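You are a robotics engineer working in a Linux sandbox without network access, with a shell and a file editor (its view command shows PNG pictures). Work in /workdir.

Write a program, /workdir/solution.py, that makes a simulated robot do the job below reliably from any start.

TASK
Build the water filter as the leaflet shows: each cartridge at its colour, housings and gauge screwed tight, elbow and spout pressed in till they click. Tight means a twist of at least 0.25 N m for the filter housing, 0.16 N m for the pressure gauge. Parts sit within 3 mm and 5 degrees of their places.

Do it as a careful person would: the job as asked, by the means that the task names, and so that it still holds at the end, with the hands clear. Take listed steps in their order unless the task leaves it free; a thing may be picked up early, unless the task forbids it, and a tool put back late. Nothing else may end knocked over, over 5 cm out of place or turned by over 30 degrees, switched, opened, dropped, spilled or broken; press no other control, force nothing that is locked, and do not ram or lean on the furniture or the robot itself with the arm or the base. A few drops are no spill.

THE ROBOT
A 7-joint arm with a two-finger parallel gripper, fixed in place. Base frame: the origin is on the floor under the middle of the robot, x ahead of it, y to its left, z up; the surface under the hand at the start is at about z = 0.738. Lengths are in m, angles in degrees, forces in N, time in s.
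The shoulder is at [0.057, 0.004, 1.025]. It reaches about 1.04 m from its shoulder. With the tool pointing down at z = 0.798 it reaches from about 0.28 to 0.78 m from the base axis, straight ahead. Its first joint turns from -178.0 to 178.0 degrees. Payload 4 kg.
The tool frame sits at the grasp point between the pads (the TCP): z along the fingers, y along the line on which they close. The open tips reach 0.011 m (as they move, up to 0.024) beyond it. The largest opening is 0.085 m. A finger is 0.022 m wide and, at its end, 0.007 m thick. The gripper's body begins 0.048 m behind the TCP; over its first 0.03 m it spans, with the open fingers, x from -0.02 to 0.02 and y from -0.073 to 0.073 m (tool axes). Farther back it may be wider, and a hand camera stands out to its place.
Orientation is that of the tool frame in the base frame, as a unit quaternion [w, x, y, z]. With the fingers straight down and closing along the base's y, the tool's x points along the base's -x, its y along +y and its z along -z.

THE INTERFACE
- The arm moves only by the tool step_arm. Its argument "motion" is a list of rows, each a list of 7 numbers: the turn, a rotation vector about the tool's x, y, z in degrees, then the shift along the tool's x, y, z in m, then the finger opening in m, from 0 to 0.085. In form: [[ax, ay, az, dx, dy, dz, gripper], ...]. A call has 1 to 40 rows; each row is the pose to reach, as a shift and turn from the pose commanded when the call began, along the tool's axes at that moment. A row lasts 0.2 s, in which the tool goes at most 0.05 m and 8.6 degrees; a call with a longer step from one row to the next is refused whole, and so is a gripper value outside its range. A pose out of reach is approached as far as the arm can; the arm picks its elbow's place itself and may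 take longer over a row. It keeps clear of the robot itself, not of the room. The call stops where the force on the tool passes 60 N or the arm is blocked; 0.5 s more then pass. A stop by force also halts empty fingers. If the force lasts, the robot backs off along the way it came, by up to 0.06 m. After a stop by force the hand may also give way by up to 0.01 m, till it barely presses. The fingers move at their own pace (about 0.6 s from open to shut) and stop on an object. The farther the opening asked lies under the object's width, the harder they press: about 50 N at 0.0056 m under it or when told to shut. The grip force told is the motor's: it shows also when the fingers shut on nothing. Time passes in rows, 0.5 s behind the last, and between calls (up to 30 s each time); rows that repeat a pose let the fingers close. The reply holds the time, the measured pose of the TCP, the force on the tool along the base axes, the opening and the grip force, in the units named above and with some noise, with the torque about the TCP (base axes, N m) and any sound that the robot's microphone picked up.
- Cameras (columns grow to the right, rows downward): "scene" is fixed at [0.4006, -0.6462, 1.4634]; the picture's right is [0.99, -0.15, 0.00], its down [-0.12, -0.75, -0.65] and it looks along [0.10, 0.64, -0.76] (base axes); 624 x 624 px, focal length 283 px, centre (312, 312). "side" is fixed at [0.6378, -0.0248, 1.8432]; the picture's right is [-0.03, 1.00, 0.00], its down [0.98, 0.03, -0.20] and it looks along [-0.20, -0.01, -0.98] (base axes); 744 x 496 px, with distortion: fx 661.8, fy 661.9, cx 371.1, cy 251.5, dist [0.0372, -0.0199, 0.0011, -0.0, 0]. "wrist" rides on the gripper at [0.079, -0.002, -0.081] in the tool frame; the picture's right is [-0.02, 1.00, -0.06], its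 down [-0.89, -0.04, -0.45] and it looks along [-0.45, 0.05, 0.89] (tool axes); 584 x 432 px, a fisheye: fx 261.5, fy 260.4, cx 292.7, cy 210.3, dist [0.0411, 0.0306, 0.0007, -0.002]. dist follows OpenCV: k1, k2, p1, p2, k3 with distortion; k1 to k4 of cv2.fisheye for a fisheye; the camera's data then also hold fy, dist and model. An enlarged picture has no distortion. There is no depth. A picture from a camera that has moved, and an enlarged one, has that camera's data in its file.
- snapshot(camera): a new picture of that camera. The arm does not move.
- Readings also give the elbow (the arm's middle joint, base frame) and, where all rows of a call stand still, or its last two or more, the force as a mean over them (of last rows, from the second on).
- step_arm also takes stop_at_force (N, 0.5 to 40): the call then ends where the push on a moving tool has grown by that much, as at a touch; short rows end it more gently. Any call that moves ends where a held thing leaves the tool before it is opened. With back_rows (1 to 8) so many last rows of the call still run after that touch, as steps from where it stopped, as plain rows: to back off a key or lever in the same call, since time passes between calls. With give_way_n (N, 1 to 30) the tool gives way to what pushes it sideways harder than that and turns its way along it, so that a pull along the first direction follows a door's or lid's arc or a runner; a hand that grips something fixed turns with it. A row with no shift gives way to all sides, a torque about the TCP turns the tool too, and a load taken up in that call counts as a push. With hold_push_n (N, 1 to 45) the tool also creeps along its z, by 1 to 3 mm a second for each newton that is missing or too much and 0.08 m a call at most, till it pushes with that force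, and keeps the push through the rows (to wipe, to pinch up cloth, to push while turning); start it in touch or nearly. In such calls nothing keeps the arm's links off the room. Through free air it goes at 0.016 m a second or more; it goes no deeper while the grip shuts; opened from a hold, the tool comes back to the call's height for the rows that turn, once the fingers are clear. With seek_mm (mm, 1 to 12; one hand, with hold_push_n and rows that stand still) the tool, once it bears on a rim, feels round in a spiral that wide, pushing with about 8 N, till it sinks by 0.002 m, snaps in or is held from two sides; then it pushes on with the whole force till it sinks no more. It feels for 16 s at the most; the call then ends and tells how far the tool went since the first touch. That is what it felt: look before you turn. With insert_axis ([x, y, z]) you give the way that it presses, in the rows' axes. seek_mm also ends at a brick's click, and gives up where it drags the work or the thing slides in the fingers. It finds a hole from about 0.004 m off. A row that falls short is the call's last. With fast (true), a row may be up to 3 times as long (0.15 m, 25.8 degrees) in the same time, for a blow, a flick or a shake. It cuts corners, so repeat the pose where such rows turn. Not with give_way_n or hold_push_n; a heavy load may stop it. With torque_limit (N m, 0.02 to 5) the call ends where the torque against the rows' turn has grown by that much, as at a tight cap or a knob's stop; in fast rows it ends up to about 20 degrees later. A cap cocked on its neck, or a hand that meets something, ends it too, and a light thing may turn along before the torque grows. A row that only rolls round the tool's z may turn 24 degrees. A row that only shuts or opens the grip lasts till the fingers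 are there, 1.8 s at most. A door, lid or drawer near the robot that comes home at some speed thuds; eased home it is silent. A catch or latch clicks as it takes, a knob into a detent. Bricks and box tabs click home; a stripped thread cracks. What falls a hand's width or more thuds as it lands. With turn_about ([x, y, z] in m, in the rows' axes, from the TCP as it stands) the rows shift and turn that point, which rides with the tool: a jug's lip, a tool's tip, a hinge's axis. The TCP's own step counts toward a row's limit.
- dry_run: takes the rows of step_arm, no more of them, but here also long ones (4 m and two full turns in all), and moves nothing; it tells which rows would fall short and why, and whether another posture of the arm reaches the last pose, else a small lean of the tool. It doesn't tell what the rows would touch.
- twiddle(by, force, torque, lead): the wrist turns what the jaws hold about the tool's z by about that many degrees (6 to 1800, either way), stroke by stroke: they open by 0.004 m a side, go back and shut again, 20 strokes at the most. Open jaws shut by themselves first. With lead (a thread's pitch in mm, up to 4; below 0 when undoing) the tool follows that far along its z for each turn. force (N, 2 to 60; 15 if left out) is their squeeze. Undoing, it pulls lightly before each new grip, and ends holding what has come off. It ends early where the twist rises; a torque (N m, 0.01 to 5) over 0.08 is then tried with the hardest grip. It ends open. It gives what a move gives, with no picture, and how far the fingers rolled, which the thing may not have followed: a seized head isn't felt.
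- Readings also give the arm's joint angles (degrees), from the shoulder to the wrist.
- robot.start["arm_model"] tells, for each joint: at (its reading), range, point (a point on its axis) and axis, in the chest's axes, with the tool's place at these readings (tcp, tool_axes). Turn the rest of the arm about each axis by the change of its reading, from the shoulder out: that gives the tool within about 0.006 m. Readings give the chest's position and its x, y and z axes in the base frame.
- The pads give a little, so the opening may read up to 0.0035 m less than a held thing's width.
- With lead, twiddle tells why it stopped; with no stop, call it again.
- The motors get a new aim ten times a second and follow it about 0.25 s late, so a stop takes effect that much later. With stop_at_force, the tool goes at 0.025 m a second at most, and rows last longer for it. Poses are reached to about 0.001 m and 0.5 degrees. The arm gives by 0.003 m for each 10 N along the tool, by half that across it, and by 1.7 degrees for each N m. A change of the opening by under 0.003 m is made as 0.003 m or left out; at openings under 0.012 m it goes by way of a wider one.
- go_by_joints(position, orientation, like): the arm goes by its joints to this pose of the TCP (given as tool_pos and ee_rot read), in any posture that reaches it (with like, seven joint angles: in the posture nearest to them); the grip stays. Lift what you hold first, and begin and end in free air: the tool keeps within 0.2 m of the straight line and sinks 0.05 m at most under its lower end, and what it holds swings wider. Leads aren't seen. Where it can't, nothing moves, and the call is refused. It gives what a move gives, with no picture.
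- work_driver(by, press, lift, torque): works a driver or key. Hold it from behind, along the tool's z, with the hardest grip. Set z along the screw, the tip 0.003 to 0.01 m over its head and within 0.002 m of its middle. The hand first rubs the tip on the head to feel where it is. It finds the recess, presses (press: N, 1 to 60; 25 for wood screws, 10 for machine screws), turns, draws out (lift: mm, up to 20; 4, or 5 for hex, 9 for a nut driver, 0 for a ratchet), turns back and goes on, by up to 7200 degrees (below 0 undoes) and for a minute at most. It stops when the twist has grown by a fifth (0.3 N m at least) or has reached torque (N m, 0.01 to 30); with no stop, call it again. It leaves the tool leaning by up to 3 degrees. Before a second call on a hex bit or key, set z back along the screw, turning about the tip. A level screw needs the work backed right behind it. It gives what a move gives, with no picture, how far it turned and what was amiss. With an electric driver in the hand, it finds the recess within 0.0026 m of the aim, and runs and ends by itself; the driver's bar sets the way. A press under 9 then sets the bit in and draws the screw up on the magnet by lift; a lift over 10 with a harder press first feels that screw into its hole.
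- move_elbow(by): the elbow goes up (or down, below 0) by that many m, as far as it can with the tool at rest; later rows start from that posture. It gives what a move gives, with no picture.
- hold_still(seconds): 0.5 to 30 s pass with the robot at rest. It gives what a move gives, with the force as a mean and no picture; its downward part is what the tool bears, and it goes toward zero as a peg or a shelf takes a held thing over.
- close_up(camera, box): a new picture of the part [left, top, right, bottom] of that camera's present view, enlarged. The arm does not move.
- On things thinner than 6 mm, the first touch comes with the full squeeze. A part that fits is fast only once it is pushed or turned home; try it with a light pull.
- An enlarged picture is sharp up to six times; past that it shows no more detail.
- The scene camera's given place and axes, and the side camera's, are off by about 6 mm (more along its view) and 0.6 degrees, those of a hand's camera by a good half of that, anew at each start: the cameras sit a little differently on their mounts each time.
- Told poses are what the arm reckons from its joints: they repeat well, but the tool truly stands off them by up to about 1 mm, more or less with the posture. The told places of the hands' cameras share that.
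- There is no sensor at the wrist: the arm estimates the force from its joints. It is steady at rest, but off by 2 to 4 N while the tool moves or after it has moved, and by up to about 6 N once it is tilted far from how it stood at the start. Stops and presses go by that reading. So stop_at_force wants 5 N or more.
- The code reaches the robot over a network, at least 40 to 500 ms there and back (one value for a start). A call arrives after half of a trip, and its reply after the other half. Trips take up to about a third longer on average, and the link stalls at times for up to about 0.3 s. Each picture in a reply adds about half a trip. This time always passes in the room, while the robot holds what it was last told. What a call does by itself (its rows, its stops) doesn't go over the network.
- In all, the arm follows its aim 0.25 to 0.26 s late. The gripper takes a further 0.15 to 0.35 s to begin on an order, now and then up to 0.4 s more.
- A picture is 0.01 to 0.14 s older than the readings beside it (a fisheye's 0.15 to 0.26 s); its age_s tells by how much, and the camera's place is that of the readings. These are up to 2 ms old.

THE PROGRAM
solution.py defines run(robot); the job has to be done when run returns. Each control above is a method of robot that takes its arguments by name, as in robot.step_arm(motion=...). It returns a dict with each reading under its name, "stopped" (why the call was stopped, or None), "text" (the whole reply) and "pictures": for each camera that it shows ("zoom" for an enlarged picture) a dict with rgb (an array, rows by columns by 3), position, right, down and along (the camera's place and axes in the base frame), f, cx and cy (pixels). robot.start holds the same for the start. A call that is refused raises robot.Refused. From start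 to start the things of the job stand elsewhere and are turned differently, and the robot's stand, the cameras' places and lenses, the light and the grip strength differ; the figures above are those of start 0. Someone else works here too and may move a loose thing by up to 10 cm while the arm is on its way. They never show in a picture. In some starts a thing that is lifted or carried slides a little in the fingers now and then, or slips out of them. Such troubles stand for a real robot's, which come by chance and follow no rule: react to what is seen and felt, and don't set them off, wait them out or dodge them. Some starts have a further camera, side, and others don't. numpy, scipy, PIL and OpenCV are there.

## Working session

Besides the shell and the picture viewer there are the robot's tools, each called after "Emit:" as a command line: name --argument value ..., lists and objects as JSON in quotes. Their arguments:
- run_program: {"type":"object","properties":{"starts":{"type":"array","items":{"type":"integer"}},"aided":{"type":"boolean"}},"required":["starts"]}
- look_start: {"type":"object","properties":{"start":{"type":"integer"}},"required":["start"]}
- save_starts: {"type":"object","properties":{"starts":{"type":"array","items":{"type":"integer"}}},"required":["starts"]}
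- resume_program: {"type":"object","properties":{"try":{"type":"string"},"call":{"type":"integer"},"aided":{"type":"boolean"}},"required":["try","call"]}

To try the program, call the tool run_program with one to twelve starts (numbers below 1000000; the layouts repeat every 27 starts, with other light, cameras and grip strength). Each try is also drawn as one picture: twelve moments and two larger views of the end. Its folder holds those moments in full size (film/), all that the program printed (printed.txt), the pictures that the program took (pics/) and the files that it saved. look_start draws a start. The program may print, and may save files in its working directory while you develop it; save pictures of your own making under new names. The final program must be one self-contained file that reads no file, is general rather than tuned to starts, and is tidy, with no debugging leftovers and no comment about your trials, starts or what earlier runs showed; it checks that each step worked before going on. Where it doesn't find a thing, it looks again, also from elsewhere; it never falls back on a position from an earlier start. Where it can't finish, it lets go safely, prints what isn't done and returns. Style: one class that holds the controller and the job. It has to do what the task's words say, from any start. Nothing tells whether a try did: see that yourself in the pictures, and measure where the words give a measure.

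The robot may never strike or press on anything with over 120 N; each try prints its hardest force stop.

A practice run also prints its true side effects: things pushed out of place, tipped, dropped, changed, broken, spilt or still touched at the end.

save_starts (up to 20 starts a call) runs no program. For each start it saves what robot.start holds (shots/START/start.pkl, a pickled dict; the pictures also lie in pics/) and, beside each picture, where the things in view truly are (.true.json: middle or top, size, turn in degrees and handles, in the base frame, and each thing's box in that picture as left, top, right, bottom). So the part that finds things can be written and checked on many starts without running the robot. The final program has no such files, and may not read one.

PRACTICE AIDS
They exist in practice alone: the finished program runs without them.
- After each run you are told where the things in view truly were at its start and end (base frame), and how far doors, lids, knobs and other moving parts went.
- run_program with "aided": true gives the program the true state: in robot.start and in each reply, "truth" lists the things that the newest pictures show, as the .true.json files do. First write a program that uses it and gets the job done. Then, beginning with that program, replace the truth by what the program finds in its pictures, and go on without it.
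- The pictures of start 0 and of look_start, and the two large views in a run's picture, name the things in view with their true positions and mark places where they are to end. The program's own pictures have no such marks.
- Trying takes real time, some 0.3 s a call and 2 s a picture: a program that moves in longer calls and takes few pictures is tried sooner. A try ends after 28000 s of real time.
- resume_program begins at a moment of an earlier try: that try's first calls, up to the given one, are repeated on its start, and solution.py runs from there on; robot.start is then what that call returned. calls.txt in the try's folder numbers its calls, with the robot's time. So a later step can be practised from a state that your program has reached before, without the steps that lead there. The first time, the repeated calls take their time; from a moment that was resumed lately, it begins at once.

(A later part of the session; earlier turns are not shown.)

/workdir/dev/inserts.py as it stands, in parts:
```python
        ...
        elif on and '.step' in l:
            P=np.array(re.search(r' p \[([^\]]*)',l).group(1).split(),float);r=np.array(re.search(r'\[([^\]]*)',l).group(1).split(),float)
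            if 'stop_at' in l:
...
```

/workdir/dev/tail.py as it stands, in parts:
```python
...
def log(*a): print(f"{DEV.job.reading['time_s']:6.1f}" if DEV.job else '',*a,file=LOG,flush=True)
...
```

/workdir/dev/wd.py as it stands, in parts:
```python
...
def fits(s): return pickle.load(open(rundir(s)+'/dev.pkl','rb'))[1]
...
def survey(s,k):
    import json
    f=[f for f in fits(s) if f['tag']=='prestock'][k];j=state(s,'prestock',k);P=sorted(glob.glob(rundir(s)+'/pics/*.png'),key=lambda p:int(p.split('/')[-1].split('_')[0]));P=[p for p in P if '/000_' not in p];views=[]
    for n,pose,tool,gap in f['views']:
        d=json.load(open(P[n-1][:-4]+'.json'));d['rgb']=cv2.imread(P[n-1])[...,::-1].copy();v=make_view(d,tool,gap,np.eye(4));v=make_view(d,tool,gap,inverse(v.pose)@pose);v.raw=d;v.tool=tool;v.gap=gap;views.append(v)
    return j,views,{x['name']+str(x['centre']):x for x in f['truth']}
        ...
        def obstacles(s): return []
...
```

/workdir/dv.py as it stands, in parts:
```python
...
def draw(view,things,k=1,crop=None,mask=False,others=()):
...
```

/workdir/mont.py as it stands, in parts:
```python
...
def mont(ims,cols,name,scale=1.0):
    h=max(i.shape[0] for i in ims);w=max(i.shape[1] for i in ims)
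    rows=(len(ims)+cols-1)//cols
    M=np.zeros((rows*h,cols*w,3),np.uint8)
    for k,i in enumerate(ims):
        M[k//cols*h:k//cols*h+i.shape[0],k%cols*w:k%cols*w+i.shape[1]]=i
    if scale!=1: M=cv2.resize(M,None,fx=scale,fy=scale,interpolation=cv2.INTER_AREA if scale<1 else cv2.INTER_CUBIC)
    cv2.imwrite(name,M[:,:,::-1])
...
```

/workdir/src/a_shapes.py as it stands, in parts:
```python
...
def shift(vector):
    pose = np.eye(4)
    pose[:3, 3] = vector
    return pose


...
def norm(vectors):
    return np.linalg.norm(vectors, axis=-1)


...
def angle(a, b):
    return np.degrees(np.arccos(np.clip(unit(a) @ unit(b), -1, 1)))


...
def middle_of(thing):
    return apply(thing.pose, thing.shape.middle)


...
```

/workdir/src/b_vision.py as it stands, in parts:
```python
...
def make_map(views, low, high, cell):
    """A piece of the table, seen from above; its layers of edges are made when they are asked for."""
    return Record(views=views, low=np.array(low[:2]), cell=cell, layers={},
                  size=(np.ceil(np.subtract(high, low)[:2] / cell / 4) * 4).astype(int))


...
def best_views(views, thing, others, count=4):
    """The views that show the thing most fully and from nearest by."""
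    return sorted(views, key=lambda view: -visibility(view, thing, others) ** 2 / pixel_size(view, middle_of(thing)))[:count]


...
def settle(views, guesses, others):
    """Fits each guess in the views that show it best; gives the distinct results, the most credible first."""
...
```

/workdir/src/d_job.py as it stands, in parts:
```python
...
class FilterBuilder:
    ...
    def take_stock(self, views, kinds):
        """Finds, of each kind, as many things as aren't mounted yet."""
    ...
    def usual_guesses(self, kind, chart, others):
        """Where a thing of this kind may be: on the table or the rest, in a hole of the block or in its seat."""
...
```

Emit:
run_program --starts '[51,52,53,48,28,29,35,37]' --aided true

```text
start 51: the program ran to its end; ended at 1508 s after 875 calls; force stops 0; side effects: none; picture: runs/027_start51/film.png
truly, at the start (base frame, m): filter base middle [0.603, 0.203, 0.771], turned -89.0 degrees; sealing ring middle [0.38, 0.417, 0.76], turned 102.0 degrees; white cartridge middle [0.744, 0.447, 0.791], turned 105.0 degrees; sealing ring middle [0.476, 0.428, 0.76], turned -81.0 degrees; black cartridge middle [0.648, 0.481, 0.791], turned -164.0 degrees; sealing ring middle [0.568, 0.44, 0.76], turned -78.0 degrees; orange cartridge middle [0.384, 0.596, 0.791], turned -72.0 degrees; filter housing middle [0.435, 0.103, 0.769], turned 19.0 degrees; filter housing middle [0.56, -0.031, 0.769], turned 126.0 degrees; filter housing middle [0.743, -0.08, 0.769], turned -67.0 degrees; pressure gauge middle [0.631, -0.255, 0.761], turned 101.0 degrees; inlet elbow middle [0.397, -0.144, 0.749], turned 136.0 degrees; swan-neck spout middle [0.668, -0.164, 0.828], turned 10.0 degrees; fitting block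 middle [0.58, -0.149, 0.754], turned -80.0 degrees
truly, at the end (base frame, m): filter base middle [0.602, 0.204, 0.771], turned -89.0 degrees; sealing ring middle [0.635, 0.304, 0.777], turned 78.0 degrees; white cartridge middle [0.636, 0.303, 0.825], turned 1.0 degrees; sealing ring middle [0.636, 0.203, 0.777], turned -113.0 degrees; black cartridge middle [0.636, 0.205, 0.825], turned -117.0 degrees; sealing ring middle [0.638, 0.105, 0.777], turned -128.0 degrees; orange cartridge middle [0.638, 0.105, 0.825], turned -121.0 degrees; filter housing middle [0.636, 0.204, 0.844], turned 71.0 degrees; filter housing middle [0.635, 0.304, 0.844], turned 86.0 degrees; filter housing middle [0.638, 0.105, 0.844], turned 144.0 degrees; pressure gauge middle [0.556, 0.253, 0.801], turned 75.0 degrees; inlet elbow middle [0.555, 0.342, 0.8], turned -89.0 degrees; swan-neck spout middle [0.533, 0.075, 0.855], turned -89.0 degrees
The filter is built.

start 52: the program ran to its end; ended at 1561 s after 838 calls; force stops 0; side effects: none; picture: runs/027_start52/film.png
truly, at the start (base frame, m): filter base middle [0.513, 0.01, 0.761], turned -94.0 degrees; sealing ring middle [0.505, 0.237, 0.75], turned 80.0 degrees; white cartridge middle [0.731, 0.328, 0.781], turned 11.0 degrees; sealing ring middle [0.587, 0.222, 0.75], turned -123.0 degrees; black cartridge middle [0.654, 0.278, 0.781], turned -113.0 degrees; sealing ring middle [0.68, 0.2, 0.75], turned 63.0 degrees; orange cartridge middle [0.495, 0.34, 0.781], turned 100.0 degrees; filter housing middle [0.43, -0.23, 0.759], turned 163.0 degrees; filter housing middle [0.569, -0.255, 0.796], turned -100.0 degrees; filter housing middle [0.708, -0.245, 0.759], turned -134.0 degrees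; pressure gauge middle [0.51, -0.422, 0.751], turned -174.0 degrees; inlet elbow middle [0.434, -0.394, 0.739], turned -123.0 degrees; swan-neck spout middle [0.594, -0.384, 0.817], turned -9.0 degrees; fitting block middle [0.517, -0.341, 0.745], turned -99.0 degrees; leaflet middle [0.847, 0.059, 0.865], turned -97.0 degrees
truly, at the end (base frame, m): filter base middle [0.512, 0.01, 0.761], turned -94.0 degrees; sealing ring middle [0.553, 0.105, 0.767], turned 69.0 degrees; white cartridge middle [0.553, 0.105, 0.814], turned -131.0 degrees; sealing ring middle [0.541, -0.09, 0.767], turned 166.0 degrees; black cartridge middle [0.547, 0.008, 0.814], turned -139.0 degrees; sealing ring middle [0.546, 0.007, 0.767], turned 53.0 degrees; orange cartridge middle [0.541, -0.09, 0.814], turned 37.0 degrees; filter housing middle [0.54, -0.09, 0.833], turned -36.0 degrees; filter housing middle [0.546, 0.008, 0.833], turned 2.0 degrees; filter housing middle [0.552, 0.106, 0.833], turned -160.0 degrees; pressure gauge middle [0.471, 0.062, 0.79], turned 71.0 degrees; inlet elbow middle [0.476, 0.149, 0.789], turned -93.0 degrees; swan-neck spout middle [0.435, -0.111, 0.844], turned -93.0 degrees
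Setback: the cartridge slipped out of the fingers
The filter is built.

start 53: the program ran to its end; ended at 1426 s after 749 calls; force stops 0; side effects: none; picture: runs/027_start53/film.png
truly, at the start (base frame, m): filter base middle [0.584, 0.17, 0.776], turned 108.0 degrees; sealing ring middle [0.476, 0.398, 0.763], turned -60.0 degrees; white cartridge middle [0.588, 0.551, 0.798], turned 106.0 degrees; sealing ring middle [0.569, 0.418, 0.763], turned -102.0 degrees; black cartridge middle [0.323, 0.497, 0.798], turned 157.0 degrees; sealing ring middle [0.663, 0.44, 0.763], turned 120.0 degrees; orange cartridge middle [0.398, 0.45, 0.798], turned -121.0 degrees; filter housing middle [0.351, -0.148, 0.774], turned -115.0 degrees; filter housing middle [0.493, -0.042, 0.774], turned -63.0 degrees; filter housing middle [0.628, -0.066, 0.774], turned 166.0 degrees; pressure gauge middle [0.553, -0.223, 0.765], turned -30.0 degrees; inlet elbow middle [0.431, -0.244, 0.752], turned -134.0 degrees; swan-neck spout middle [0.618, -0.185, 0.837], turned 3.0 degrees; fitting block middle [0.525, -0.158, 0.758], turned -87.0 degrees
truly, at the end (base frame, m): filter base middle [0.583, 0.168, 0.776], turned 108.0 degrees; sealing ring middle [0.547, 0.156, 0.783], turned -79.0 degrees; white cartridge middle [0.579, 0.055, 0.834], turned -149.0 degrees; sealing ring middle [0.58, 0.055, 0.783], turned -145.0 degrees; black cartridge middle [0.548, 0.157, 0.834], turned 113.0 degrees; sealing ring middle [0.514, 0.258, 0.783], turned 141.0 degrees; orange cartridge middle [0.514, 0.259, 0.834], turned -139.0 degrees; filter housing middle [0.547, 0.157, 0.855], turned 159.0 degrees; filter housing middle [0.515, 0.259, 0.855], turned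 56.0 degrees; filter housing middle [0.58, 0.055, 0.855], turned 159.0 degrees; pressure gauge middle [0.645, 0.132, 0.808], turned -168.0 degrees; inlet elbow middle [0.674, 0.041, 0.807], turned 107.0 degrees; swan-neck spout middle [0.613, 0.322, 0.867], turned 108.0 degrees; fitting block middle [0.525, -0.158, 0.758], turned -87.0 degrees
The filter is built.

start 48: the program ran to its end; ended at 1575 s after 833 calls; force stops 0; side effects: none; picture: runs/027_start48/film.png
truly, at the start (base frame, m): filter base middle [0.485, 0.086, 0.761], turned 104.0 degrees; sealing ring middle [0.343, 0.256, 0.749], turned 89.0 degrees; white cartridge middle [0.356, 0.366, 0.781], turned -136.0 degrees; sealing ring middle [0.428, 0.281, 0.749], turned 124.0 degrees; black cartridge middle [0.5, 0.398, 0.781], turned -63.0 degrees; sealing ring middle [0.524, 0.31, 0.749], turned -75.0 degrees; orange cartridge middle [0.646, 0.462, 0.781], turned 126.0 degrees; filter housing middle [0.439, -0.147, 0.759], turned -163.0 degrees; filter housing middle [0.554, -0.195, 0.759], turned -150.0 degrees; filter housing middle [0.727, -0.183, 0.759], turned -179.0 degrees; pressure gauge middle [0.578, -0.371, 0.751], turned -94.0 degrees; inlet elbow middle [0.512, -0.356, 0.739], turned -177.0 degrees; swan-neck spout middle [0.661, -0.311, 0.817], turned -1.0 degrees; fitting block middle [0.578, -0.281, 0.745], turned -91.0 degrees
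truly, at the end (base frame, m): filter base middle [0.485, 0.086, 0.761], turned 104.0 degrees; sealing ring middle [0.429, 0.173, 0.767], turned 88.0 degrees; white cartridge middle [0.475, -0.017, 0.814], turned 173.0 degrees; sealing ring middle [0.475, -0.016, 0.767], turned 107.0 degrees; black cartridge middle [0.452, 0.078, 0.814], turned -94.0 degrees; sealing ring middle [0.451, 0.077, 0.767], turned -93.0 degrees; orange cartridge middle [0.429, 0.172, 0.814], turned 113.0 degrees; filter housing middle [0.475, -0.017, 0.833], turned 63.0 degrees; filter housing middle [0.429, 0.172, 0.833], turned -81.0 degrees; filter housing middle [0.452, 0.077, 0.833], turned -110.0 degrees; pressure gauge middle [0.539, 0.049, 0.79], turned -77.0 degrees; inlet elbow middle [0.56, -0.036, 0.789], turned 102.0 degrees; swan-neck spout middle [0.523, 0.223, 0.844], turned 103.0 degrees
Setback: the gauge has moved
The filter is built.

start 28: the program ran to its end; ended at 1565 s after 810 calls; force stops 0; side effects: none; picture: runs/027_start28/film.png
truly, at the start (base frame, m): filter base middle [0.535, 0.103, 0.77], turned 28.0 degrees; sealing ring middle [0.339, 0.303, 0.758], turned 102.0 degrees; white cartridge middle [0.478, 0.562, 0.792], turned -19.0 degrees; sealing ring middle [0.431, 0.322, 0.758], turned 101.0 degrees; black cartridge middle [0.385, 0.474, 0.792], turned -91.0 degrees; sealing ring middle [0.528, 0.34, 0.758], turned 102.0 degrees; orange cartridge middle [0.393, 0.414, 0.792], turned 167.0 degrees; filter housing middle [0.375, -0.147, 0.768], turned -166.0 degrees; filter housing middle [0.509, -0.099, 0.768], turned -111.0 degrees; filter housing middle [0.675, -0.095, 0.768], turned 160.0 degrees; pressure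 gauge middle [0.562, -0.361, 0.76], turned -114.0 degrees; inlet elbow middle [0.482, -0.261, 0.747], turned -113.0 degrees; swan-neck spout middle [0.682, -0.305, 0.83], turned -12.0 degrees; seal rest middle [0.431, 0.322, 0.748], turned -79.0 degrees
truly, at the end (base frame, m): filter base middle [0.534, 0.104, 0.77], turned 29.0 degrees; sealing ring middle [0.608, 0.185, 0.777], turned 64.0 degrees; white cartridge middle [0.425, 0.086, 0.827], turned -52.0 degrees; sealing ring middle [0.426, 0.086, 0.777], turned 86.0 degrees; black cartridge middle [0.517, 0.137, 0.827], turned -148.0 degrees; sealing ring middle [0.517, 0.136, 0.777], turned 82.0 degrees; orange cartridge middle [0.608, 0.186, 0.827], turned 135.0 degrees; filter housing middle [0.425, 0.087, 0.847], turned 44.0 degrees; filter housing middle [0.608, 0.186, 0.847], turned 60.0 degrees; filter housing middle [0.517, 0.136, 0.847], turned -150.0 degrees; pressure gauge middle [0.511, 0.038, 0.802], turned 40.0 degrees; inlet elbow middle [0.429, -0.006, 0.801], turned 28.0 degrees; swan-neck spout middle [0.686, 0.103, 0.859], turned 29.0 degrees
The filter is built.

start 29: the program ran to its end; ended at 1623 s after 811 calls; force stops 0; side effects: none; picture: runs/027_start29/film.png
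truly, at the start (base frame, m): filter base middle [0.499, 0.12, 0.77], turned -8.0 degrees; sealing ring middle [0.433, 0.255, 0.76], turned 107.0 degrees; white cartridge middle [0.667, 0.394, 0.79], turned 97.0 degrees; sealing ring middle [0.506, 0.285, 0.76], turned 109.0 degrees; black cartridge middle [0.435, 0.439, 0.79], turned -152.0 degrees; sealing ring middle [0.592, 0.321, 0.76], turned 107.0 degrees; orange cartridge middle [0.737, 0.375, 0.79], turned 38.0 degrees; filter housing middle [0.376, -0.043, 0.768], turned -69.0 degrees; filter housing middle [0.505, -0.07, 0.768], turned 118.0 degrees; filter housing middle [0.681, -0.097, 0.768], turned -57.0 degrees; pressure gauge middle [0.463, -0.219, 0.76], turned -8.0 degrees; inlet elbow middle [0.341, -0.188, 0.748], turned 106.0 degrees; swan-neck spout middle [0.537, -0.326, 0.825], turned -13.0 degrees; fitting block middle [0.464, -0.279, 0.754], turned -103.0 degrees
truly, at the end (base frame, m): filter base middle [0.499, 0.119, 0.77], turned -9.0 degrees; sealing ring middle [0.599, 0.138, 0.776], turned 81.0 degrees; white cartridge middle [0.408, 0.167, 0.822], turned -50.0 degrees; sealing ring middle [0.503, 0.153, 0.776], turned 102.0 degrees; black cartridge middle [0.504, 0.153, 0.822], turned -178.0 degrees; sealing ring middle [0.408, 0.166, 0.776], turned 101.0 degrees; orange cartridge middle [0.598, 0.138, 0.822], turned -124.0 degrees; filter housing middle [0.408, 0.167, 0.841], turned 37.0 degrees; filter housing middle [0.504, 0.153, 0.841], turned -158.0 degrees; filter housing middle [0.599, 0.138, 0.841], turned -180.0 degrees; pressure gauge middle [0.444, 0.084, 0.799], turned -93.0 degrees; inlet elbow middle [0.359, 0.096, 0.798], turned -9.0 degrees; swan-neck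 spout middle [0.61, 0.033, 0.852], turned -10.0 degrees
Setback: the gauge isn't where it was seen
The filter is built.

start 35: the program ran to its end; ended at 1576 s after 803 calls; force stops 0; side effects: none; picture: runs/027_start35/film.png
truly, at the start (base frame, m): filter base middle [0.561, 0.225, 0.772], turned 0.0 degrees; sealing ring middle [0.4, 0.461, 0.76], turned 92.0 degrees; white cartridge middle [0.452, 0.002, 0.792], turned -46.0 degrees; sealing ring middle [0.498, 0.463, 0.76], turned 91.0 degrees; black cartridge middle [0.524, 0.56, 0.792], turned 60.0 degrees; sealing ring middle [0.587, 0.463, 0.76], turned -85.0 degrees; orange cartridge middle [0.581, 0.526, 0.792], turned -175.0 degrees; filter housing middle [0.359, 0.538, 0.808], turned -126.0 degrees; filter housing middle [0.57, 0.033, 0.77], turned 149.0 degrees; filter housing middle [0.713, 0.02, 0.77], turned 148.0 degrees; pressure gauge middle [0.644, -0.162, 0.756], turned 155.0 degrees; inlet elbow middle [0.514, -0.252, 0.749], turned 107.0 degrees; swan-neck spout middle [0.681, -0.137, 0.829], turned 11.0 degrees; seal rest middle [0.498, 0.463, 0.75], turned -90.0 degrees
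truly, at the end (base frame, m): filter base middle [0.561, 0.225, 0.772], turned 0.0 degrees; sealing ring middle [0.561, 0.259, 0.778], turned 69.0 degrees; white cartridge middle [0.461, 0.26, 0.826], turned -20.0 degrees; sealing ring middle [0.461, 0.261, 0.778], turned 115.0 degrees; black cartridge middle [0.561, 0.26, 0.826], turned -92.0 degrees; sealing ring middle [0.66, 0.261, 0.778], turned -22.0 degrees; orange cartridge middle [0.661, 0.261, 0.826], turned -74.0 degrees; filter housing middle [0.561, 0.26, 0.845], turned 6.0 degrees; filter housing middle [0.461, 0.26, 0.845], turned -72.0 degrees; filter housing middle [0.661, 0.26, 0.845], turned 66.0 degrees; pressure gauge middle [0.511, 0.181, 0.802], turned 178.0 degrees; inlet elbow middle [0.422, 0.18, 0.801], turned 1.0 degrees; swan-neck spout middle [0.688, 0.155, 0.856], turned 0.0 degrees; fitting block middle [0.592, -0.123, 0.755], turned -79.0 degrees
The filter is built.

start 37: the program ran to its end; ended at 1890 s after 895 calls; force stops 0; side effects: none; picture: runs/027_start37/film.png
truly, at the start (base frame, m): filter base middle [0.526, 0.242, 0.77], turned 99.0 degrees; sealing ring middle [0.441, 0.478, 0.756], turned -87.0 degrees; white cartridge middle [0.645, 0.583, 0.792], turned 46.0 degrees; sealing ring middle [0.531, 0.473, 0.756], turned -71.0 degrees; black cartridge middle [0.579, 0.674, 0.792], turned 174.0 degrees; sealing ring middle [0.627, 0.465, 0.756], turned -87.0 degrees; orange cartridge middle [0.399, 0.565, 0.792], turned -93.0 degrees; filter housing middle [0.455, -0.019, 0.769], turned 163.0 degrees; filter housing middle [0.622, -0.004, 0.769], turned 18.0 degrees; filter housing middle [0.718, 0.165, 0.769], turned -49.0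 degrees; pressure gauge middle [0.636, -0.229, 0.76], turned 119.0 degrees; inlet elbow middle [0.491, -0.176, 0.747], turned 176.0 degrees; swan-neck spout middle [0.708, -0.156, 0.832], turned -2.0 degrees; fitting block middle [0.619, -0.119, 0.753], turned -92.0 degrees
truly, at the end (base frame, m): filter base middle [0.526, 0.242, 0.77], turned 99.0 degrees; sealing ring middle [0.489, 0.235, 0.777], turned -105.0 degrees; white cartridge middle [0.506, 0.131, 0.828], turned 102.0 degrees; sealing ring middle [0.506, 0.132, 0.777], turned -101.0 degrees; black cartridge middle [0.489, 0.236, 0.828], turned -76.0 degrees; sealing ring middle [0.472, 0.34, 0.777], turned -160.0 degrees; orange cartridge middle [0.472, 0.341, 0.828], turned -115.0 degrees; filter housing middle [0.506, 0.131, 0.849], turned -72.0 degrees; filter housing middle [0.489, 0.236, 0.849], turned -174.0 degrees; filter housing middle [0.472, 0.341, 0.849], turned -166.0 degrees; pressure gauge middle [0.581, 0.197, 0.802], turned 82.0 degrees; inlet elbow middle [0.597, 0.103, 0.801], turned 100.0 degrees; swan-neck spout middle [0.578, 0.388, 0.861], turned 99.0 degrees
truly, parts that move: cream mailer left inner wall turns from 90 (shut) to 0 (open) degrees: 0 at the start, 0 to 0 on the way, 0 at the end
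Setback: the spout slipped out of the fingers
Setback: a move was stopped: the held thing left the tool; the commanded pose is now the measured one
The filter is built.
```

```bash
cd /workdir; ./ev 51 52 53 48 28 29 35 37 | cut -c1-190
```

```text
#### 51
 391.2 REFUSED  [42.4 48.4 0.0 54.5 31.2 77.2 86.4]
 391.2 REFUSED  [ 35.0 55.3 1.3 48.7 4.0 64.3 -25.1]
 398.9 REFUSED  [42.4 48.4 0.0 54.5 31.2 77.2 86.4]
 755.0 #71 HIDDEN base sc 0.00 moved [0.0 0.0 0.0] [ 0.0 -0.0 -0.0] err [0.2 0.3 1.0] tilt 0.0/0 yaw -89.1/-89.0
 903.2 REFUSED  [ -4.9 34.2 0.0 83.8 43.7 29.4 -22.3]
 964.8 REFUSED  [ 59.7 33.8 0.0 118.2 -83.1 -69.0 28.6]
1266.6 REFUSED  [52.1 17.9 0.0 96.8 51.7 45.6 97.4]
1266.6 REFUSED  [ 26.6 21.9 0.2 103.4 67.4 23.0 70.2]
1266.6 REFUSED  [ 10.0 24.5 0.4 107.7 77.6 8.3 52.5]
1266.6 REFUSED  [ 52.1 12.0 0.0 108.0 0.0 -12.0 137.0]
1280.5 REFUSED  [ 52.1 40.5 -0.0 112.7 99.1 34.6 37.9]
1290.2 #99 FAILED base sc 0.56 moved [0.0 0.0 0.0] [0.0 0.0 0.0] err [-0.8 -0.1 0.5] tilt 0.0/0 yaw -89.3/-89.0
1320.2 #100 FAILED base sc 0.57 moved [0.0 0.0 0.0] [0.0 0.0 0.0] err [-0.6 0.6 0.5] tilt 0.1/0 yaw -89.2/-89.0
1508.4 end cpu 179
#### 52
 424.0 SETBACK the cartridge slipped out of the fingers <  take move step note
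1261.6 REFUSED  [ -0.7 31.0 0.0 105.1 74.1 41.7 -14.6]
1261.6 REFUSED  [-19.3 30.8 0.8 110.4 81.8 22.7 -36.4]
1275.4 #96 FAILED base sc 0.17 moved [0.0 0.0 0.0] [-0.0 -0.0 -0.0] err [0.6 0.1 1.9] tilt 0.1/0 yaw -93.5/-94.0
1298.4 #97 FAILED base sc 0.19 moved [0.0 0.0 0.0] [-0.0 0.0 0.0] err [-0.1 1.3 1.6] tilt 0.1/0 yaw -93.3/-94.0
1561.0 end cpu 213
#### 53
 501.4 REFUSED  [-26.4 21.2 0.0 86.8 16.9 29.2 -71.1]
 501.4 REFUSED  [-32.5 22.0 0.5 90.0 39.0 10.0 -65.6]
 652.0 REFUSED  [-24.6 31.6 0.0 81.0 -57.6 89.0 -64.1]
 652.0 REFUSED  [-13.6 31.4 0.8 99.6 -59.7 42.1 -5.9]
 962.7 #83 load gauge sc 0.45 moved [-0.4 -2.3 0.3] [-2.0 1.0 -0.7] err [-0.5 -2.0 0.4] tilt 2.8/0
1425.8 end cpu 188
#### 48
 481.9 REFUSED  [ 33.1 36.7 0.0 75.6 28.4 103.5 38.2]
 649.9 REFUSED  [-44.0 33.5 0.0 101.9 -59.7 97.2 -38.4]
 660.0 #60 FAILED base sc 0.12 moved [0.0 0.0 0.0] [-0.0 -0.0 0.0] err [-1.8 -1.8 0.8] tilt 0.0/0 yaw 103.6/104.0
 826.5 REFUSED  [ 1.1 35.9 -0.0 98.3 71.1 23.9 2.5]
 828.8 REFUSED  [ 1.1 35.9 -0.0 98.3 71.1 23.9 2.5]
 979.0 #80 FAILED gauge sc 0.21 moved [0.0 0.0 0.0] [ 0.0 0.0 -0.0] err [28.4 70.0 5.0] tilt 0.5/55
 979.0 SETBACK the gauge has moved <  take reach_for
1268.8 #96 FAILED base sc 0.33 moved [0.0 0.0 0.0] [-0.0 0.0 0.0] err [-0.1 -2.2 0.8] tilt 0.1/0 yaw 103.6/104.0
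1575.2 end cpu 202
#### 28
 652.4 #60 HIDDEN base sc 0.00 moved [0.0 0.0 0.0] [-0.0 0.0 0.0] err [-0.5 -0.2 -0.1] tilt 0.0/0 yaw 28.3/28.0
 803.5 REFUSED  [ 11.8 12.0 0.0 100.0 78.3 22.8 34.0]
 968.0 REFUSED  [-27.5 48.4 -0.0 71.4 50.7 28.8 10.5]
1034.8 REFUSED  [-26.1 39.9 -0.0 80.6 41.6 24.8 -55.3]
1036.8 REFUSED  [-26.1 39.9 -0.0 80.6 41.6 24.8 -55.3]
1292.8 #106 FAILED base sc 0.43 moved [0.0 0.0 0.0] [-0.0 0.0 0.0] err [-0.3 -0.4 0.4] tilt 0.1/0 yaw 28.5/29.0
1565.1 end cpu 185
#### 29
 526.3 REFUSED  [ 3.5 27.8 0.0 100.3 -68.5 34.4 -24.8]
 529.1 REFUSED  [ 3.5 27.8 0.0 100.3 -68.5 34.4 -24.8]
 529.1 REFUSED  [ 8.5 27.8 0.2 105.0 -79.2 15.0 -9.6]
 529.1 REFUSED  [ -8.2 24.0 0.0 108.0 0.0 -12.0 -99.3]
1001.1 ODD gauge [135.3 326.5 761.6] 0.04 2s
1001.1 #78 NOTFOUND gauge sc 0.20 moved [0.0 0.0 0.0] [0.0 0.0 0.0] err [-327.7 545.5 1.6] tilt 90.1/90
1001.1 SETBACK the gauge isn't where it was seen <  examine examine
1067.5 ODD gauge [597.0 130.9 772.1] 0.15 8s
1141.5 REFUSED  [ -3.8 38.2 0.0 93.6 -76.3 20.9 -1.6]
1144.1 REFUSED  [ -3.8 38.2 0.0 93.6 -76.3 20.9 -1.6]
1623.2 end cpu 215
#### 35
 453.5 REFUSED  [ 16.2 52.5 -0.0 40.1 -14.9 87.3 -90.5]
 453.5 REFUSED  [32.6 56.3 -1.3 36.0 -0.9 82.5 20.8]
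 699.1 REFUSED  [ 44.5 21.7 0.0 101.5 -32.0 24.0 64.6]
 701.6 REFUSED  [ 44.5 21.7 0.0 101.5 -32.0 24.0 64.6]
 701.6 REFUSED  [ 40.5 20.8 -0.6 106.0 -49.2 9.1 64.1]
 701.6 REFUSED  [ 60.1 24.0 0.0 108.0 0.0 12.0 100.7]
 874.0 REFUSED  [ 12.1 32.0 0.0 100.0 -66.7 20.6 -17.9]
 879.2 REFUSED  [ 12.1 32.0 0.0 100.0 -66.7 20.6 -17.9]
1338.2 #93 FAILED base sc 0.29 moved [0.0 0.0 0.0] [-0.0 0.0 0.0] err [-0.8 0.5 0.1] tilt 0.0/0 yaw 0.0/0.0
1575.9 end cpu 166
#### 37
 467.9 REFUSED  [ 14.1 39.8 -0.0 60.4 -22.8 99.7 -49.6]
 467.9 REFUSED  [35.0 53.5 -1.1 45.6 -3.6 77.3 51.4]
 538.6 REFUSED  [ 52.9 36.0 -0.0 100.1 -73.5 -36.9 29.5]
 551.0 #49 HIDDEN base sc 0.42 moved [0.0 0.0 0.0] [ 0.0 0.0 -0.0] err [0.3 0.0 0.7] tilt 0.0/0 yaw 99.5/99.0
 909.5 #71 HIDDEN base sc 0.00 moved [0.0 0.0 0.0] [-0.0 -0.0 0.0] err [ 0.4 -0.4 0.8] tilt 0.0/0 yaw 99.3/99.0
1091.7 REFUSED  [-16.8 48.2 -0.0 71.6 48.9 27.2 14.2]
1155.8 REFUSED  [ 1.4 24.0 0.0 108.0 0.0 -12.0 -82.1]
1346.4 REFUSED  [-18.8 26.0 -0.0 110.9 64.9 -27.5 4.2]
1349.3 REFUSED  [-18.8 26.0 -0.0 110.9 64.9 -27.5 4.2]
1524.0 SETBACK the spout slipped out of the fingers <  take measure_load measure_load picture picture pause note
1526.3 SETBACK a move was stopped: the held thing left the tool; the commanded pose is now the measured one < f let_go travel <genexpr> swing
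1627.4 PUSH spout 9.0 (array([-30.0, 52.0, 0.0]), array([ 0.4, -0.1, -0.9]), array([-18, 64, 0, 46, -1, 43, -40])) 2.7s
1658.1 PUSH spout 8.6 (array([-3.9, 14.5, 0.0]), array([ 0.1, -0.4, -0.9]), array([ -6, 72, 0, 29, 24, 70, -75])) 1.9s
1889.5 end cpu 208
```

View /workdir/runs/027_start37/film.png

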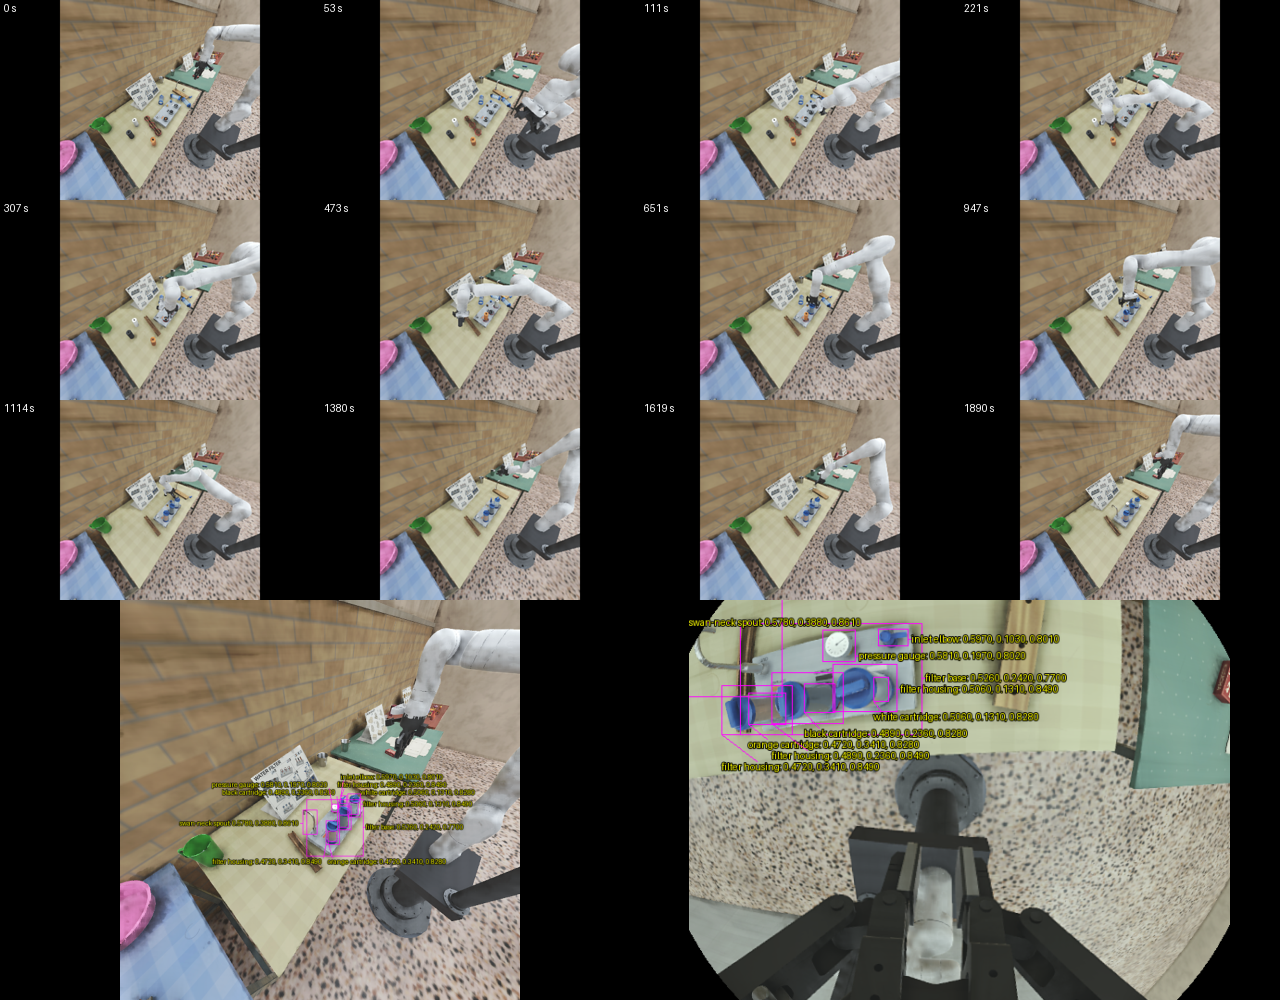

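```bash
cd /workdir && cat > /tmp/t.py <<'E'
exec(open('/workdir/dev/wd.py').read())
j,views,T=survey(29,1)
j.take_stock(views,("leaflet", "block", "housing", "cartridge", "ring", "elbow", "spout"))
print([ (x['centre'],x['tilt']) for n,x in T.items() if 'gauge' in n])
chart=make_map(views,(0.05,-0.7),(1.15,0.95),.003)
G=j.usual_guesses('gauge',chart,j.obstacles())
print([(round(g.hint,2),(middle_of(g)*1e3).astype(int).tolist(),round(angle(g.pose[:3,2],Z))) for g in G if norm(middle_of(g)-(.463,-.219,.76))<.03])
R=settle(views,G,j.obstacles())
for g in R[:5]: print('R',round(g.hint,2),round(g.score,2),(middle_of(g)*1e3).astype(int),round(angle(g.pose[:3,2],Z)))
t=min(R,key=lambda g:norm(middle_of(g)-(.463,-.219,.76)))
if norm(middle_of(t)-(.463,-.219,.76))>.03: t.pose=shift((.463,-.219,.76)-middle_of(t))@t.pose
mont([draw(v,[r],crop=250,others=j.obstacles()) for r in (t,R[0]) for v in best_views(views,r,j.obstacles())],4,'/tmp/a.png')
E
./py /tmp/t.py; ./lg 29 | grep stock | grep -o 'gaug[^t]*t[0-9]*'
```

```text
[([0.463, -0.219, 0.76], 90)]
[(0.38, [466, -219, 761], 90)]
R 0.6 0.26 [ 541 -296  771] 0
R 0.38 0.31 [ 468 -219  761] 89
R 0.26 0.37 [136 438 754] 56
R 0.25 0.35 [291 938 760] 0
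R 0.25 0.35 [358 906 760] 0
gaug:0.42/0.42@[ 463 -218  761]t91
```

View /tmp/a.png

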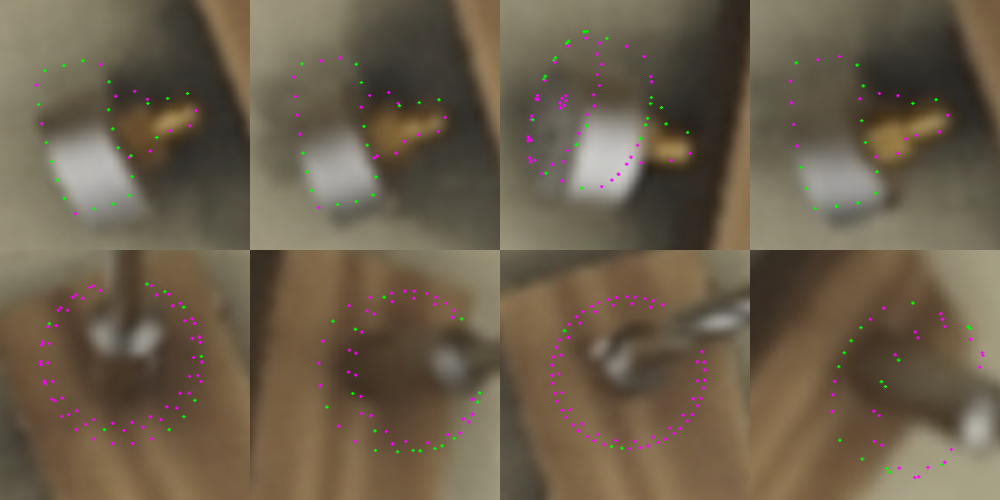

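```bash
cd /workdir && cat dev/e17.py; for r in runs/02[2-7]*/log.txt; do grep -H "SETBACK.*slipped" $r | grep -v 025_ | sed 's/runs.//; s/.log.txt//; s/SETBACK RuntimeError: the//; s/slipped out of the fingers//; s/f mount_next mount_next//; s/  */ /g'; done; grep -n "def survey" -A 22 src/d_job.py | head -5
```

```text
# one part of each kind in DROPS is dropped on purpose somewhere on its way
DEV.rng=None;DEV.done=set()
_travel=Dev.travel;_next=Dev.mount_next
def travel(s,goal):
    DEV.rng=DEV.rng or np.random.default_rng(int(abs(s.robot.start['tool_pos'][0])*1e5))
    k=s.held and s.held.kind
    if k in DROPS and k not in DEV.done and DEV.rng.random()<1/len(s.open_seats(k)):
        DEV.done.add(k);Q=[s.joints];s.swing=Q.append;_travel(s,goal);del s.swing
        L=np.cumsum([abs(b-a).max()+25 for a,b in zip(Q,Q[1:])]);u=DEV.rng.random()*L[-1];n=np.searchsorted(L,u);f=1-(L[n]-u)/np.diff(np.r_[0,L])[n]
        for q in Q[1:n+1]+[Q[n]+f*(Q[n+1]-Q[n])]: s.swing(q)
        log('DROP',k,'at',(middle_of(s.load())-s.table*Z)*1e3,'tilt',round(angle(s.load().pose[:3,2],Z)))
        s.held=None;s.set_fingers(s.gap+.02);s.pause();s.set_fingers(0);raise RuntimeError('dropped on purpose')
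    _travel(s,goal)
def mount_next(s,kind):
    if len(s.failed_grips)>=4: log('GIVE UP',kind);x=s.open_seats(kind)[0];s.seats=[y for y in s.seats if y is not x];return
    _next(s,kind)
Dev.travel=travel;Dev.mount_next=mount_next
022_start13: 921.0 gauge < build mount_next mount_next put hover travel swing note
022_start4: 158.8 ring < build mount_next mount_next put hover travel swing note
022_start4: 370.4 ring < build mount_next mount_next put feel step note
024_start27: 766.1 housing < take move step note
024_start27:1083.3 housing < swing f call _answer put hover travel swing swing note
024_start29: 347.5 cartridge < take move step note
024_start37: 365.4 cartridge < put hover travel swing note
024_start44: 174.8 ring < put hover travel swing note
026_start31: 313.5 ring < put hover travel swing note
026_start49: 493.1 cartridge < put hover travel swing note
027_start37:1524.0 spout < take measure_load measure_load picture picture pause note
027_start52: 424.0 cartridge < take move step note
270:    def survey(self):
271-        """Looks over the whole table, from other places each time, and finds all that is on it."""
272-        self.set_fingers(0.085)
273-        offset = (0, 8, -8, 4, -4)[self.surveys % 5]
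274-        self.surveys += 1
```

```bash
cd /workdir && cat > /tmp/t.py <<'E'
exec(open('/workdir/dev/wd.py').read())
import re
for p in sorted(glob.glob('/workdir/runs/02[2-7]*/log.txt')):
    s=p.split('/')[-2];L=open(p).read().splitlines()
    try: F=fits(s)
    except Exception: continue
    for i,l in enumerate(L):
        if ' DROP ' in l or 'SETBACK' in l and 'slipped' in l:
            t=float(l.split()[0])
            if 'DROP' in l: kind=l.split()[2];P=np.array(re.search(r'\[([^\]]*)',l).group(1).split(),float);extra=''
            else:
                kind=l.split()[4];M=[x for x in L[:i] if ' p [' in x];g=lambda x:np.array(re.search(r' p \[([^\]]*)',x).group(1).split(),float)-(0,0,738);P=g(M[-1])
                k=max(n for n,x in enumerate(M) if '[0.0 0.0 0.0 0.0 0.0 0.0 0.0]' in x);extra=f'NATURAL dt {t-float(M[k].split()[0]):.1f} way {sum(norm(g(a)-g(b)) for a,b in zip(M[k:],M[k+1:])):.0f}'
            f=next((f for f in F if f['tag']=='prestock' and f['t']>t),None)
            if f is None: print(s,kind,P.astype(int),extra);continue
            area=f['area'];dep=lambda p:int(cv2.pointPolygonTest(area,tuple(map(float,p[:2])),True)*1e3)
            prev=[x for g in F if g.get('truth') and (g.get('t',0)<t and g['tag']=='prestock') for x in g['truth']]
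            C={tuple(x['centre']) for x in f['truth'] if kind in x['name'] and 'rest' not in x['name'] and all(norm(np.subtract(x['centre'],y['centre']))>.004 for y in prev if y['name']==x['name'])}
            B=f['things'][0][1];C=[c for c in C if not any(k==kind and q is not None and norm(((B@q)[:3,3]-c)[:2])<.01 for k,q in f['seats'])]
            print(s[1:3],s[-2:],kind,P.astype(int),'depth',dep(P/1e3),'->',[((np.array(c)*1e3-(0,0,738)).astype(int).tolist(),int(norm(np.array(c[:2])*1e3-P[:2]))) for c in C][:1],extra)
E
./py /tmp/t.py | sed 's/  */ /g'
```

```text
022_start13 gauge [ 492 -320 147] NATURAL dt 5.3 way 87
022_start4 ring [533 209 146] NATURAL dt 5.9 way 298
022_start4 ring [528 258 69] NATURAL dt 15.1 way 348
24 27 housing [ 462 -240 68] depth 96 -> [([486, -211, 27], 37)] NATURAL dt 2.1 way 35
24 27 housing [ 618 -189 94] depth 145 -> [([645, -154, 27], 44)] NATURAL dt 8.1 way 111
24 44 ring [357 422 128] depth 187 -> [([281, 577, 14], 172)] NATURAL dt 5.8 way 207
25 55 cartridge [386 477 135] depth 18 -> [] 
25 55 housing [551 196 346] depth 251 -> [([615, 267, 30], 95)] 
25 55 gauge [ 564 -360 91] depth 19 -> [] 
25 55 gauge [602 -89 57] depth 215 -> [] NATURAL dt 1.3 way 28
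25 55 gauge [402 491 66] depth 19 -> [([432, 471, 17], 35)] NATURAL dt 1.5 way 32
25 55 elbow [639 -80 55] depth 189 -> [([647, -156, 9], 75)] 
25 55 spout [ 719 -100 145] depth 112 -> [([751, -153, 10], 61)] 
25 56 cartridge [408 167 166] depth 57 -> [([408, 167, 84], 0)] 
25 56 housing [457 331 172] depth 67 -> [([472, 258, 47], 75)] 
25 56 gauge [764 88 179] depth 218 -> [([673, 80, 22], 91)] 
25 56 elbow [ 337 -186 83] depth 19 -> [([161, -110, -723], 192)] 
25 56 spout [ 598 -183 131] depth 126 -> [([621, -249, 11], 69)] 
25 59 cartridge [802 390 87] depth 44 -> [([802, 392, 53], 1)] 
25 59 housing [383 -77 259] depth 75 -> [([384, -52, 30], 25)] 
25 59 gauge [ 520 -235 144] depth 73 -> [([520, -235, 48], 0)] 
25 59 elbow [ 528 -327 114] depth -19 -> [([632, -328, 9], 103)] 
25 59 spout [ 653 -211 125] depth 50 -> [([677, -220, 10], 25)] 
25 60 cartridge [621 -87 106] depth 164 -> [] 
25 60 housing [585 245 255] depth 185 -> [([676, 416, 44], 192)] 
25 60 gauge [ 686 -286 127] depth 15 -> [([686, -287, 25], 0)] 
25 60 elbow [ 602 -270 139] depth 8 -> [([635, -1595, -728], 1324)] 
25 60 spout [653 270 259] depth 227 -> [([708, 175, 39], 109)] 
25 62 cartridge [477 154 132] depth 75 -> [([478, 155, 88], 0)] 
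25 62 housing [443 293 260] depth 66 -> [([-244, 452, -708], 705)] 
25 62 gauge [ 648 -178 70] depth 20 -> [([648, -160, 18], 18)] NATURAL dt 1.4 way 32
25 62 elbow [506 -40 135] depth 63 -> [([609, -55, 12], 103)] 
25 62 elbow [698 63 280] depth 205 -> [([641, 9, 12], 78)] NATURAL dt 15.5 way 611
25 62 spout [692 -88 126] depth 77 -> [([714, -94, 12], 22)] 
25 62 spout [590 -44 172] depth 144 -> [([582, -61, 26], 18)] NATURAL dt 9.6 way 201
25 64 cartridge [414 541 101] depth 35 -> [([415, 541, 54], 0)] 
25 64 housing [424 500 314] depth 45 -> [([-25, 2098, -709], 1660)] 
25 64 gauge [615 -28 199] depth 189 -> [([547, 33, 16], 92)] 
25 64 elbow [696 -77 89] depth 100 -> [([648, 15, 9], 104)] 
25 64 spout [707 114 147] depth 240 -> [([728, 38, 10], 78)] 
25 65 cartridge [627 17 126] depth 259 -> [([627, 18, 90], 0)] 
25 65 housing [538 44 270] depth 207 -> [([534, 45, 117], 4)] 
25 65 gauge [610 105 146] depth 276 -> [([610, 105, 78], 0)] 
25 65 elbow [680 119 182] depth 287 -> [([659, 104, 62], 26)] 
25 65 spout [461 162 306] depth 126 -> [([481, 194, 42], 37)] 
25 68 cartridge [586 213 146] depth 231 -> [([587, 212, 86], 1)] 
25 68 housing [507 314 202] depth 186 -> [([517, 283, 52], 32)] 
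25 68 gauge [ 501 -281 64] depth 11 -> [([501, -284, 26], 2)] 
25 68 elbow [403 105 378] depth 62 -> [([686, 3, 14], 300)] 
25 68 spout [ 602 -179 120] depth 97 -> [([614, -230, 15], 51)] 
26 31 ring [430 480 116] depth 90 -> [([344, 529, -5], 99)] NATURAL dt 7.7 way 149
26 49 cartridge [609 354 158] depth 107 -> [([585, 397, 21], 48)] NATURAL dt 10.6 way 236
27 37 spout [ 709 -136 190] depth 46 -> [([806, -169, 10], 102)] NATURAL dt 3.1 way 35
27 52 cartridge [726 328 126] depth 19 -> [] NATURAL dt 1.9 way 35
```

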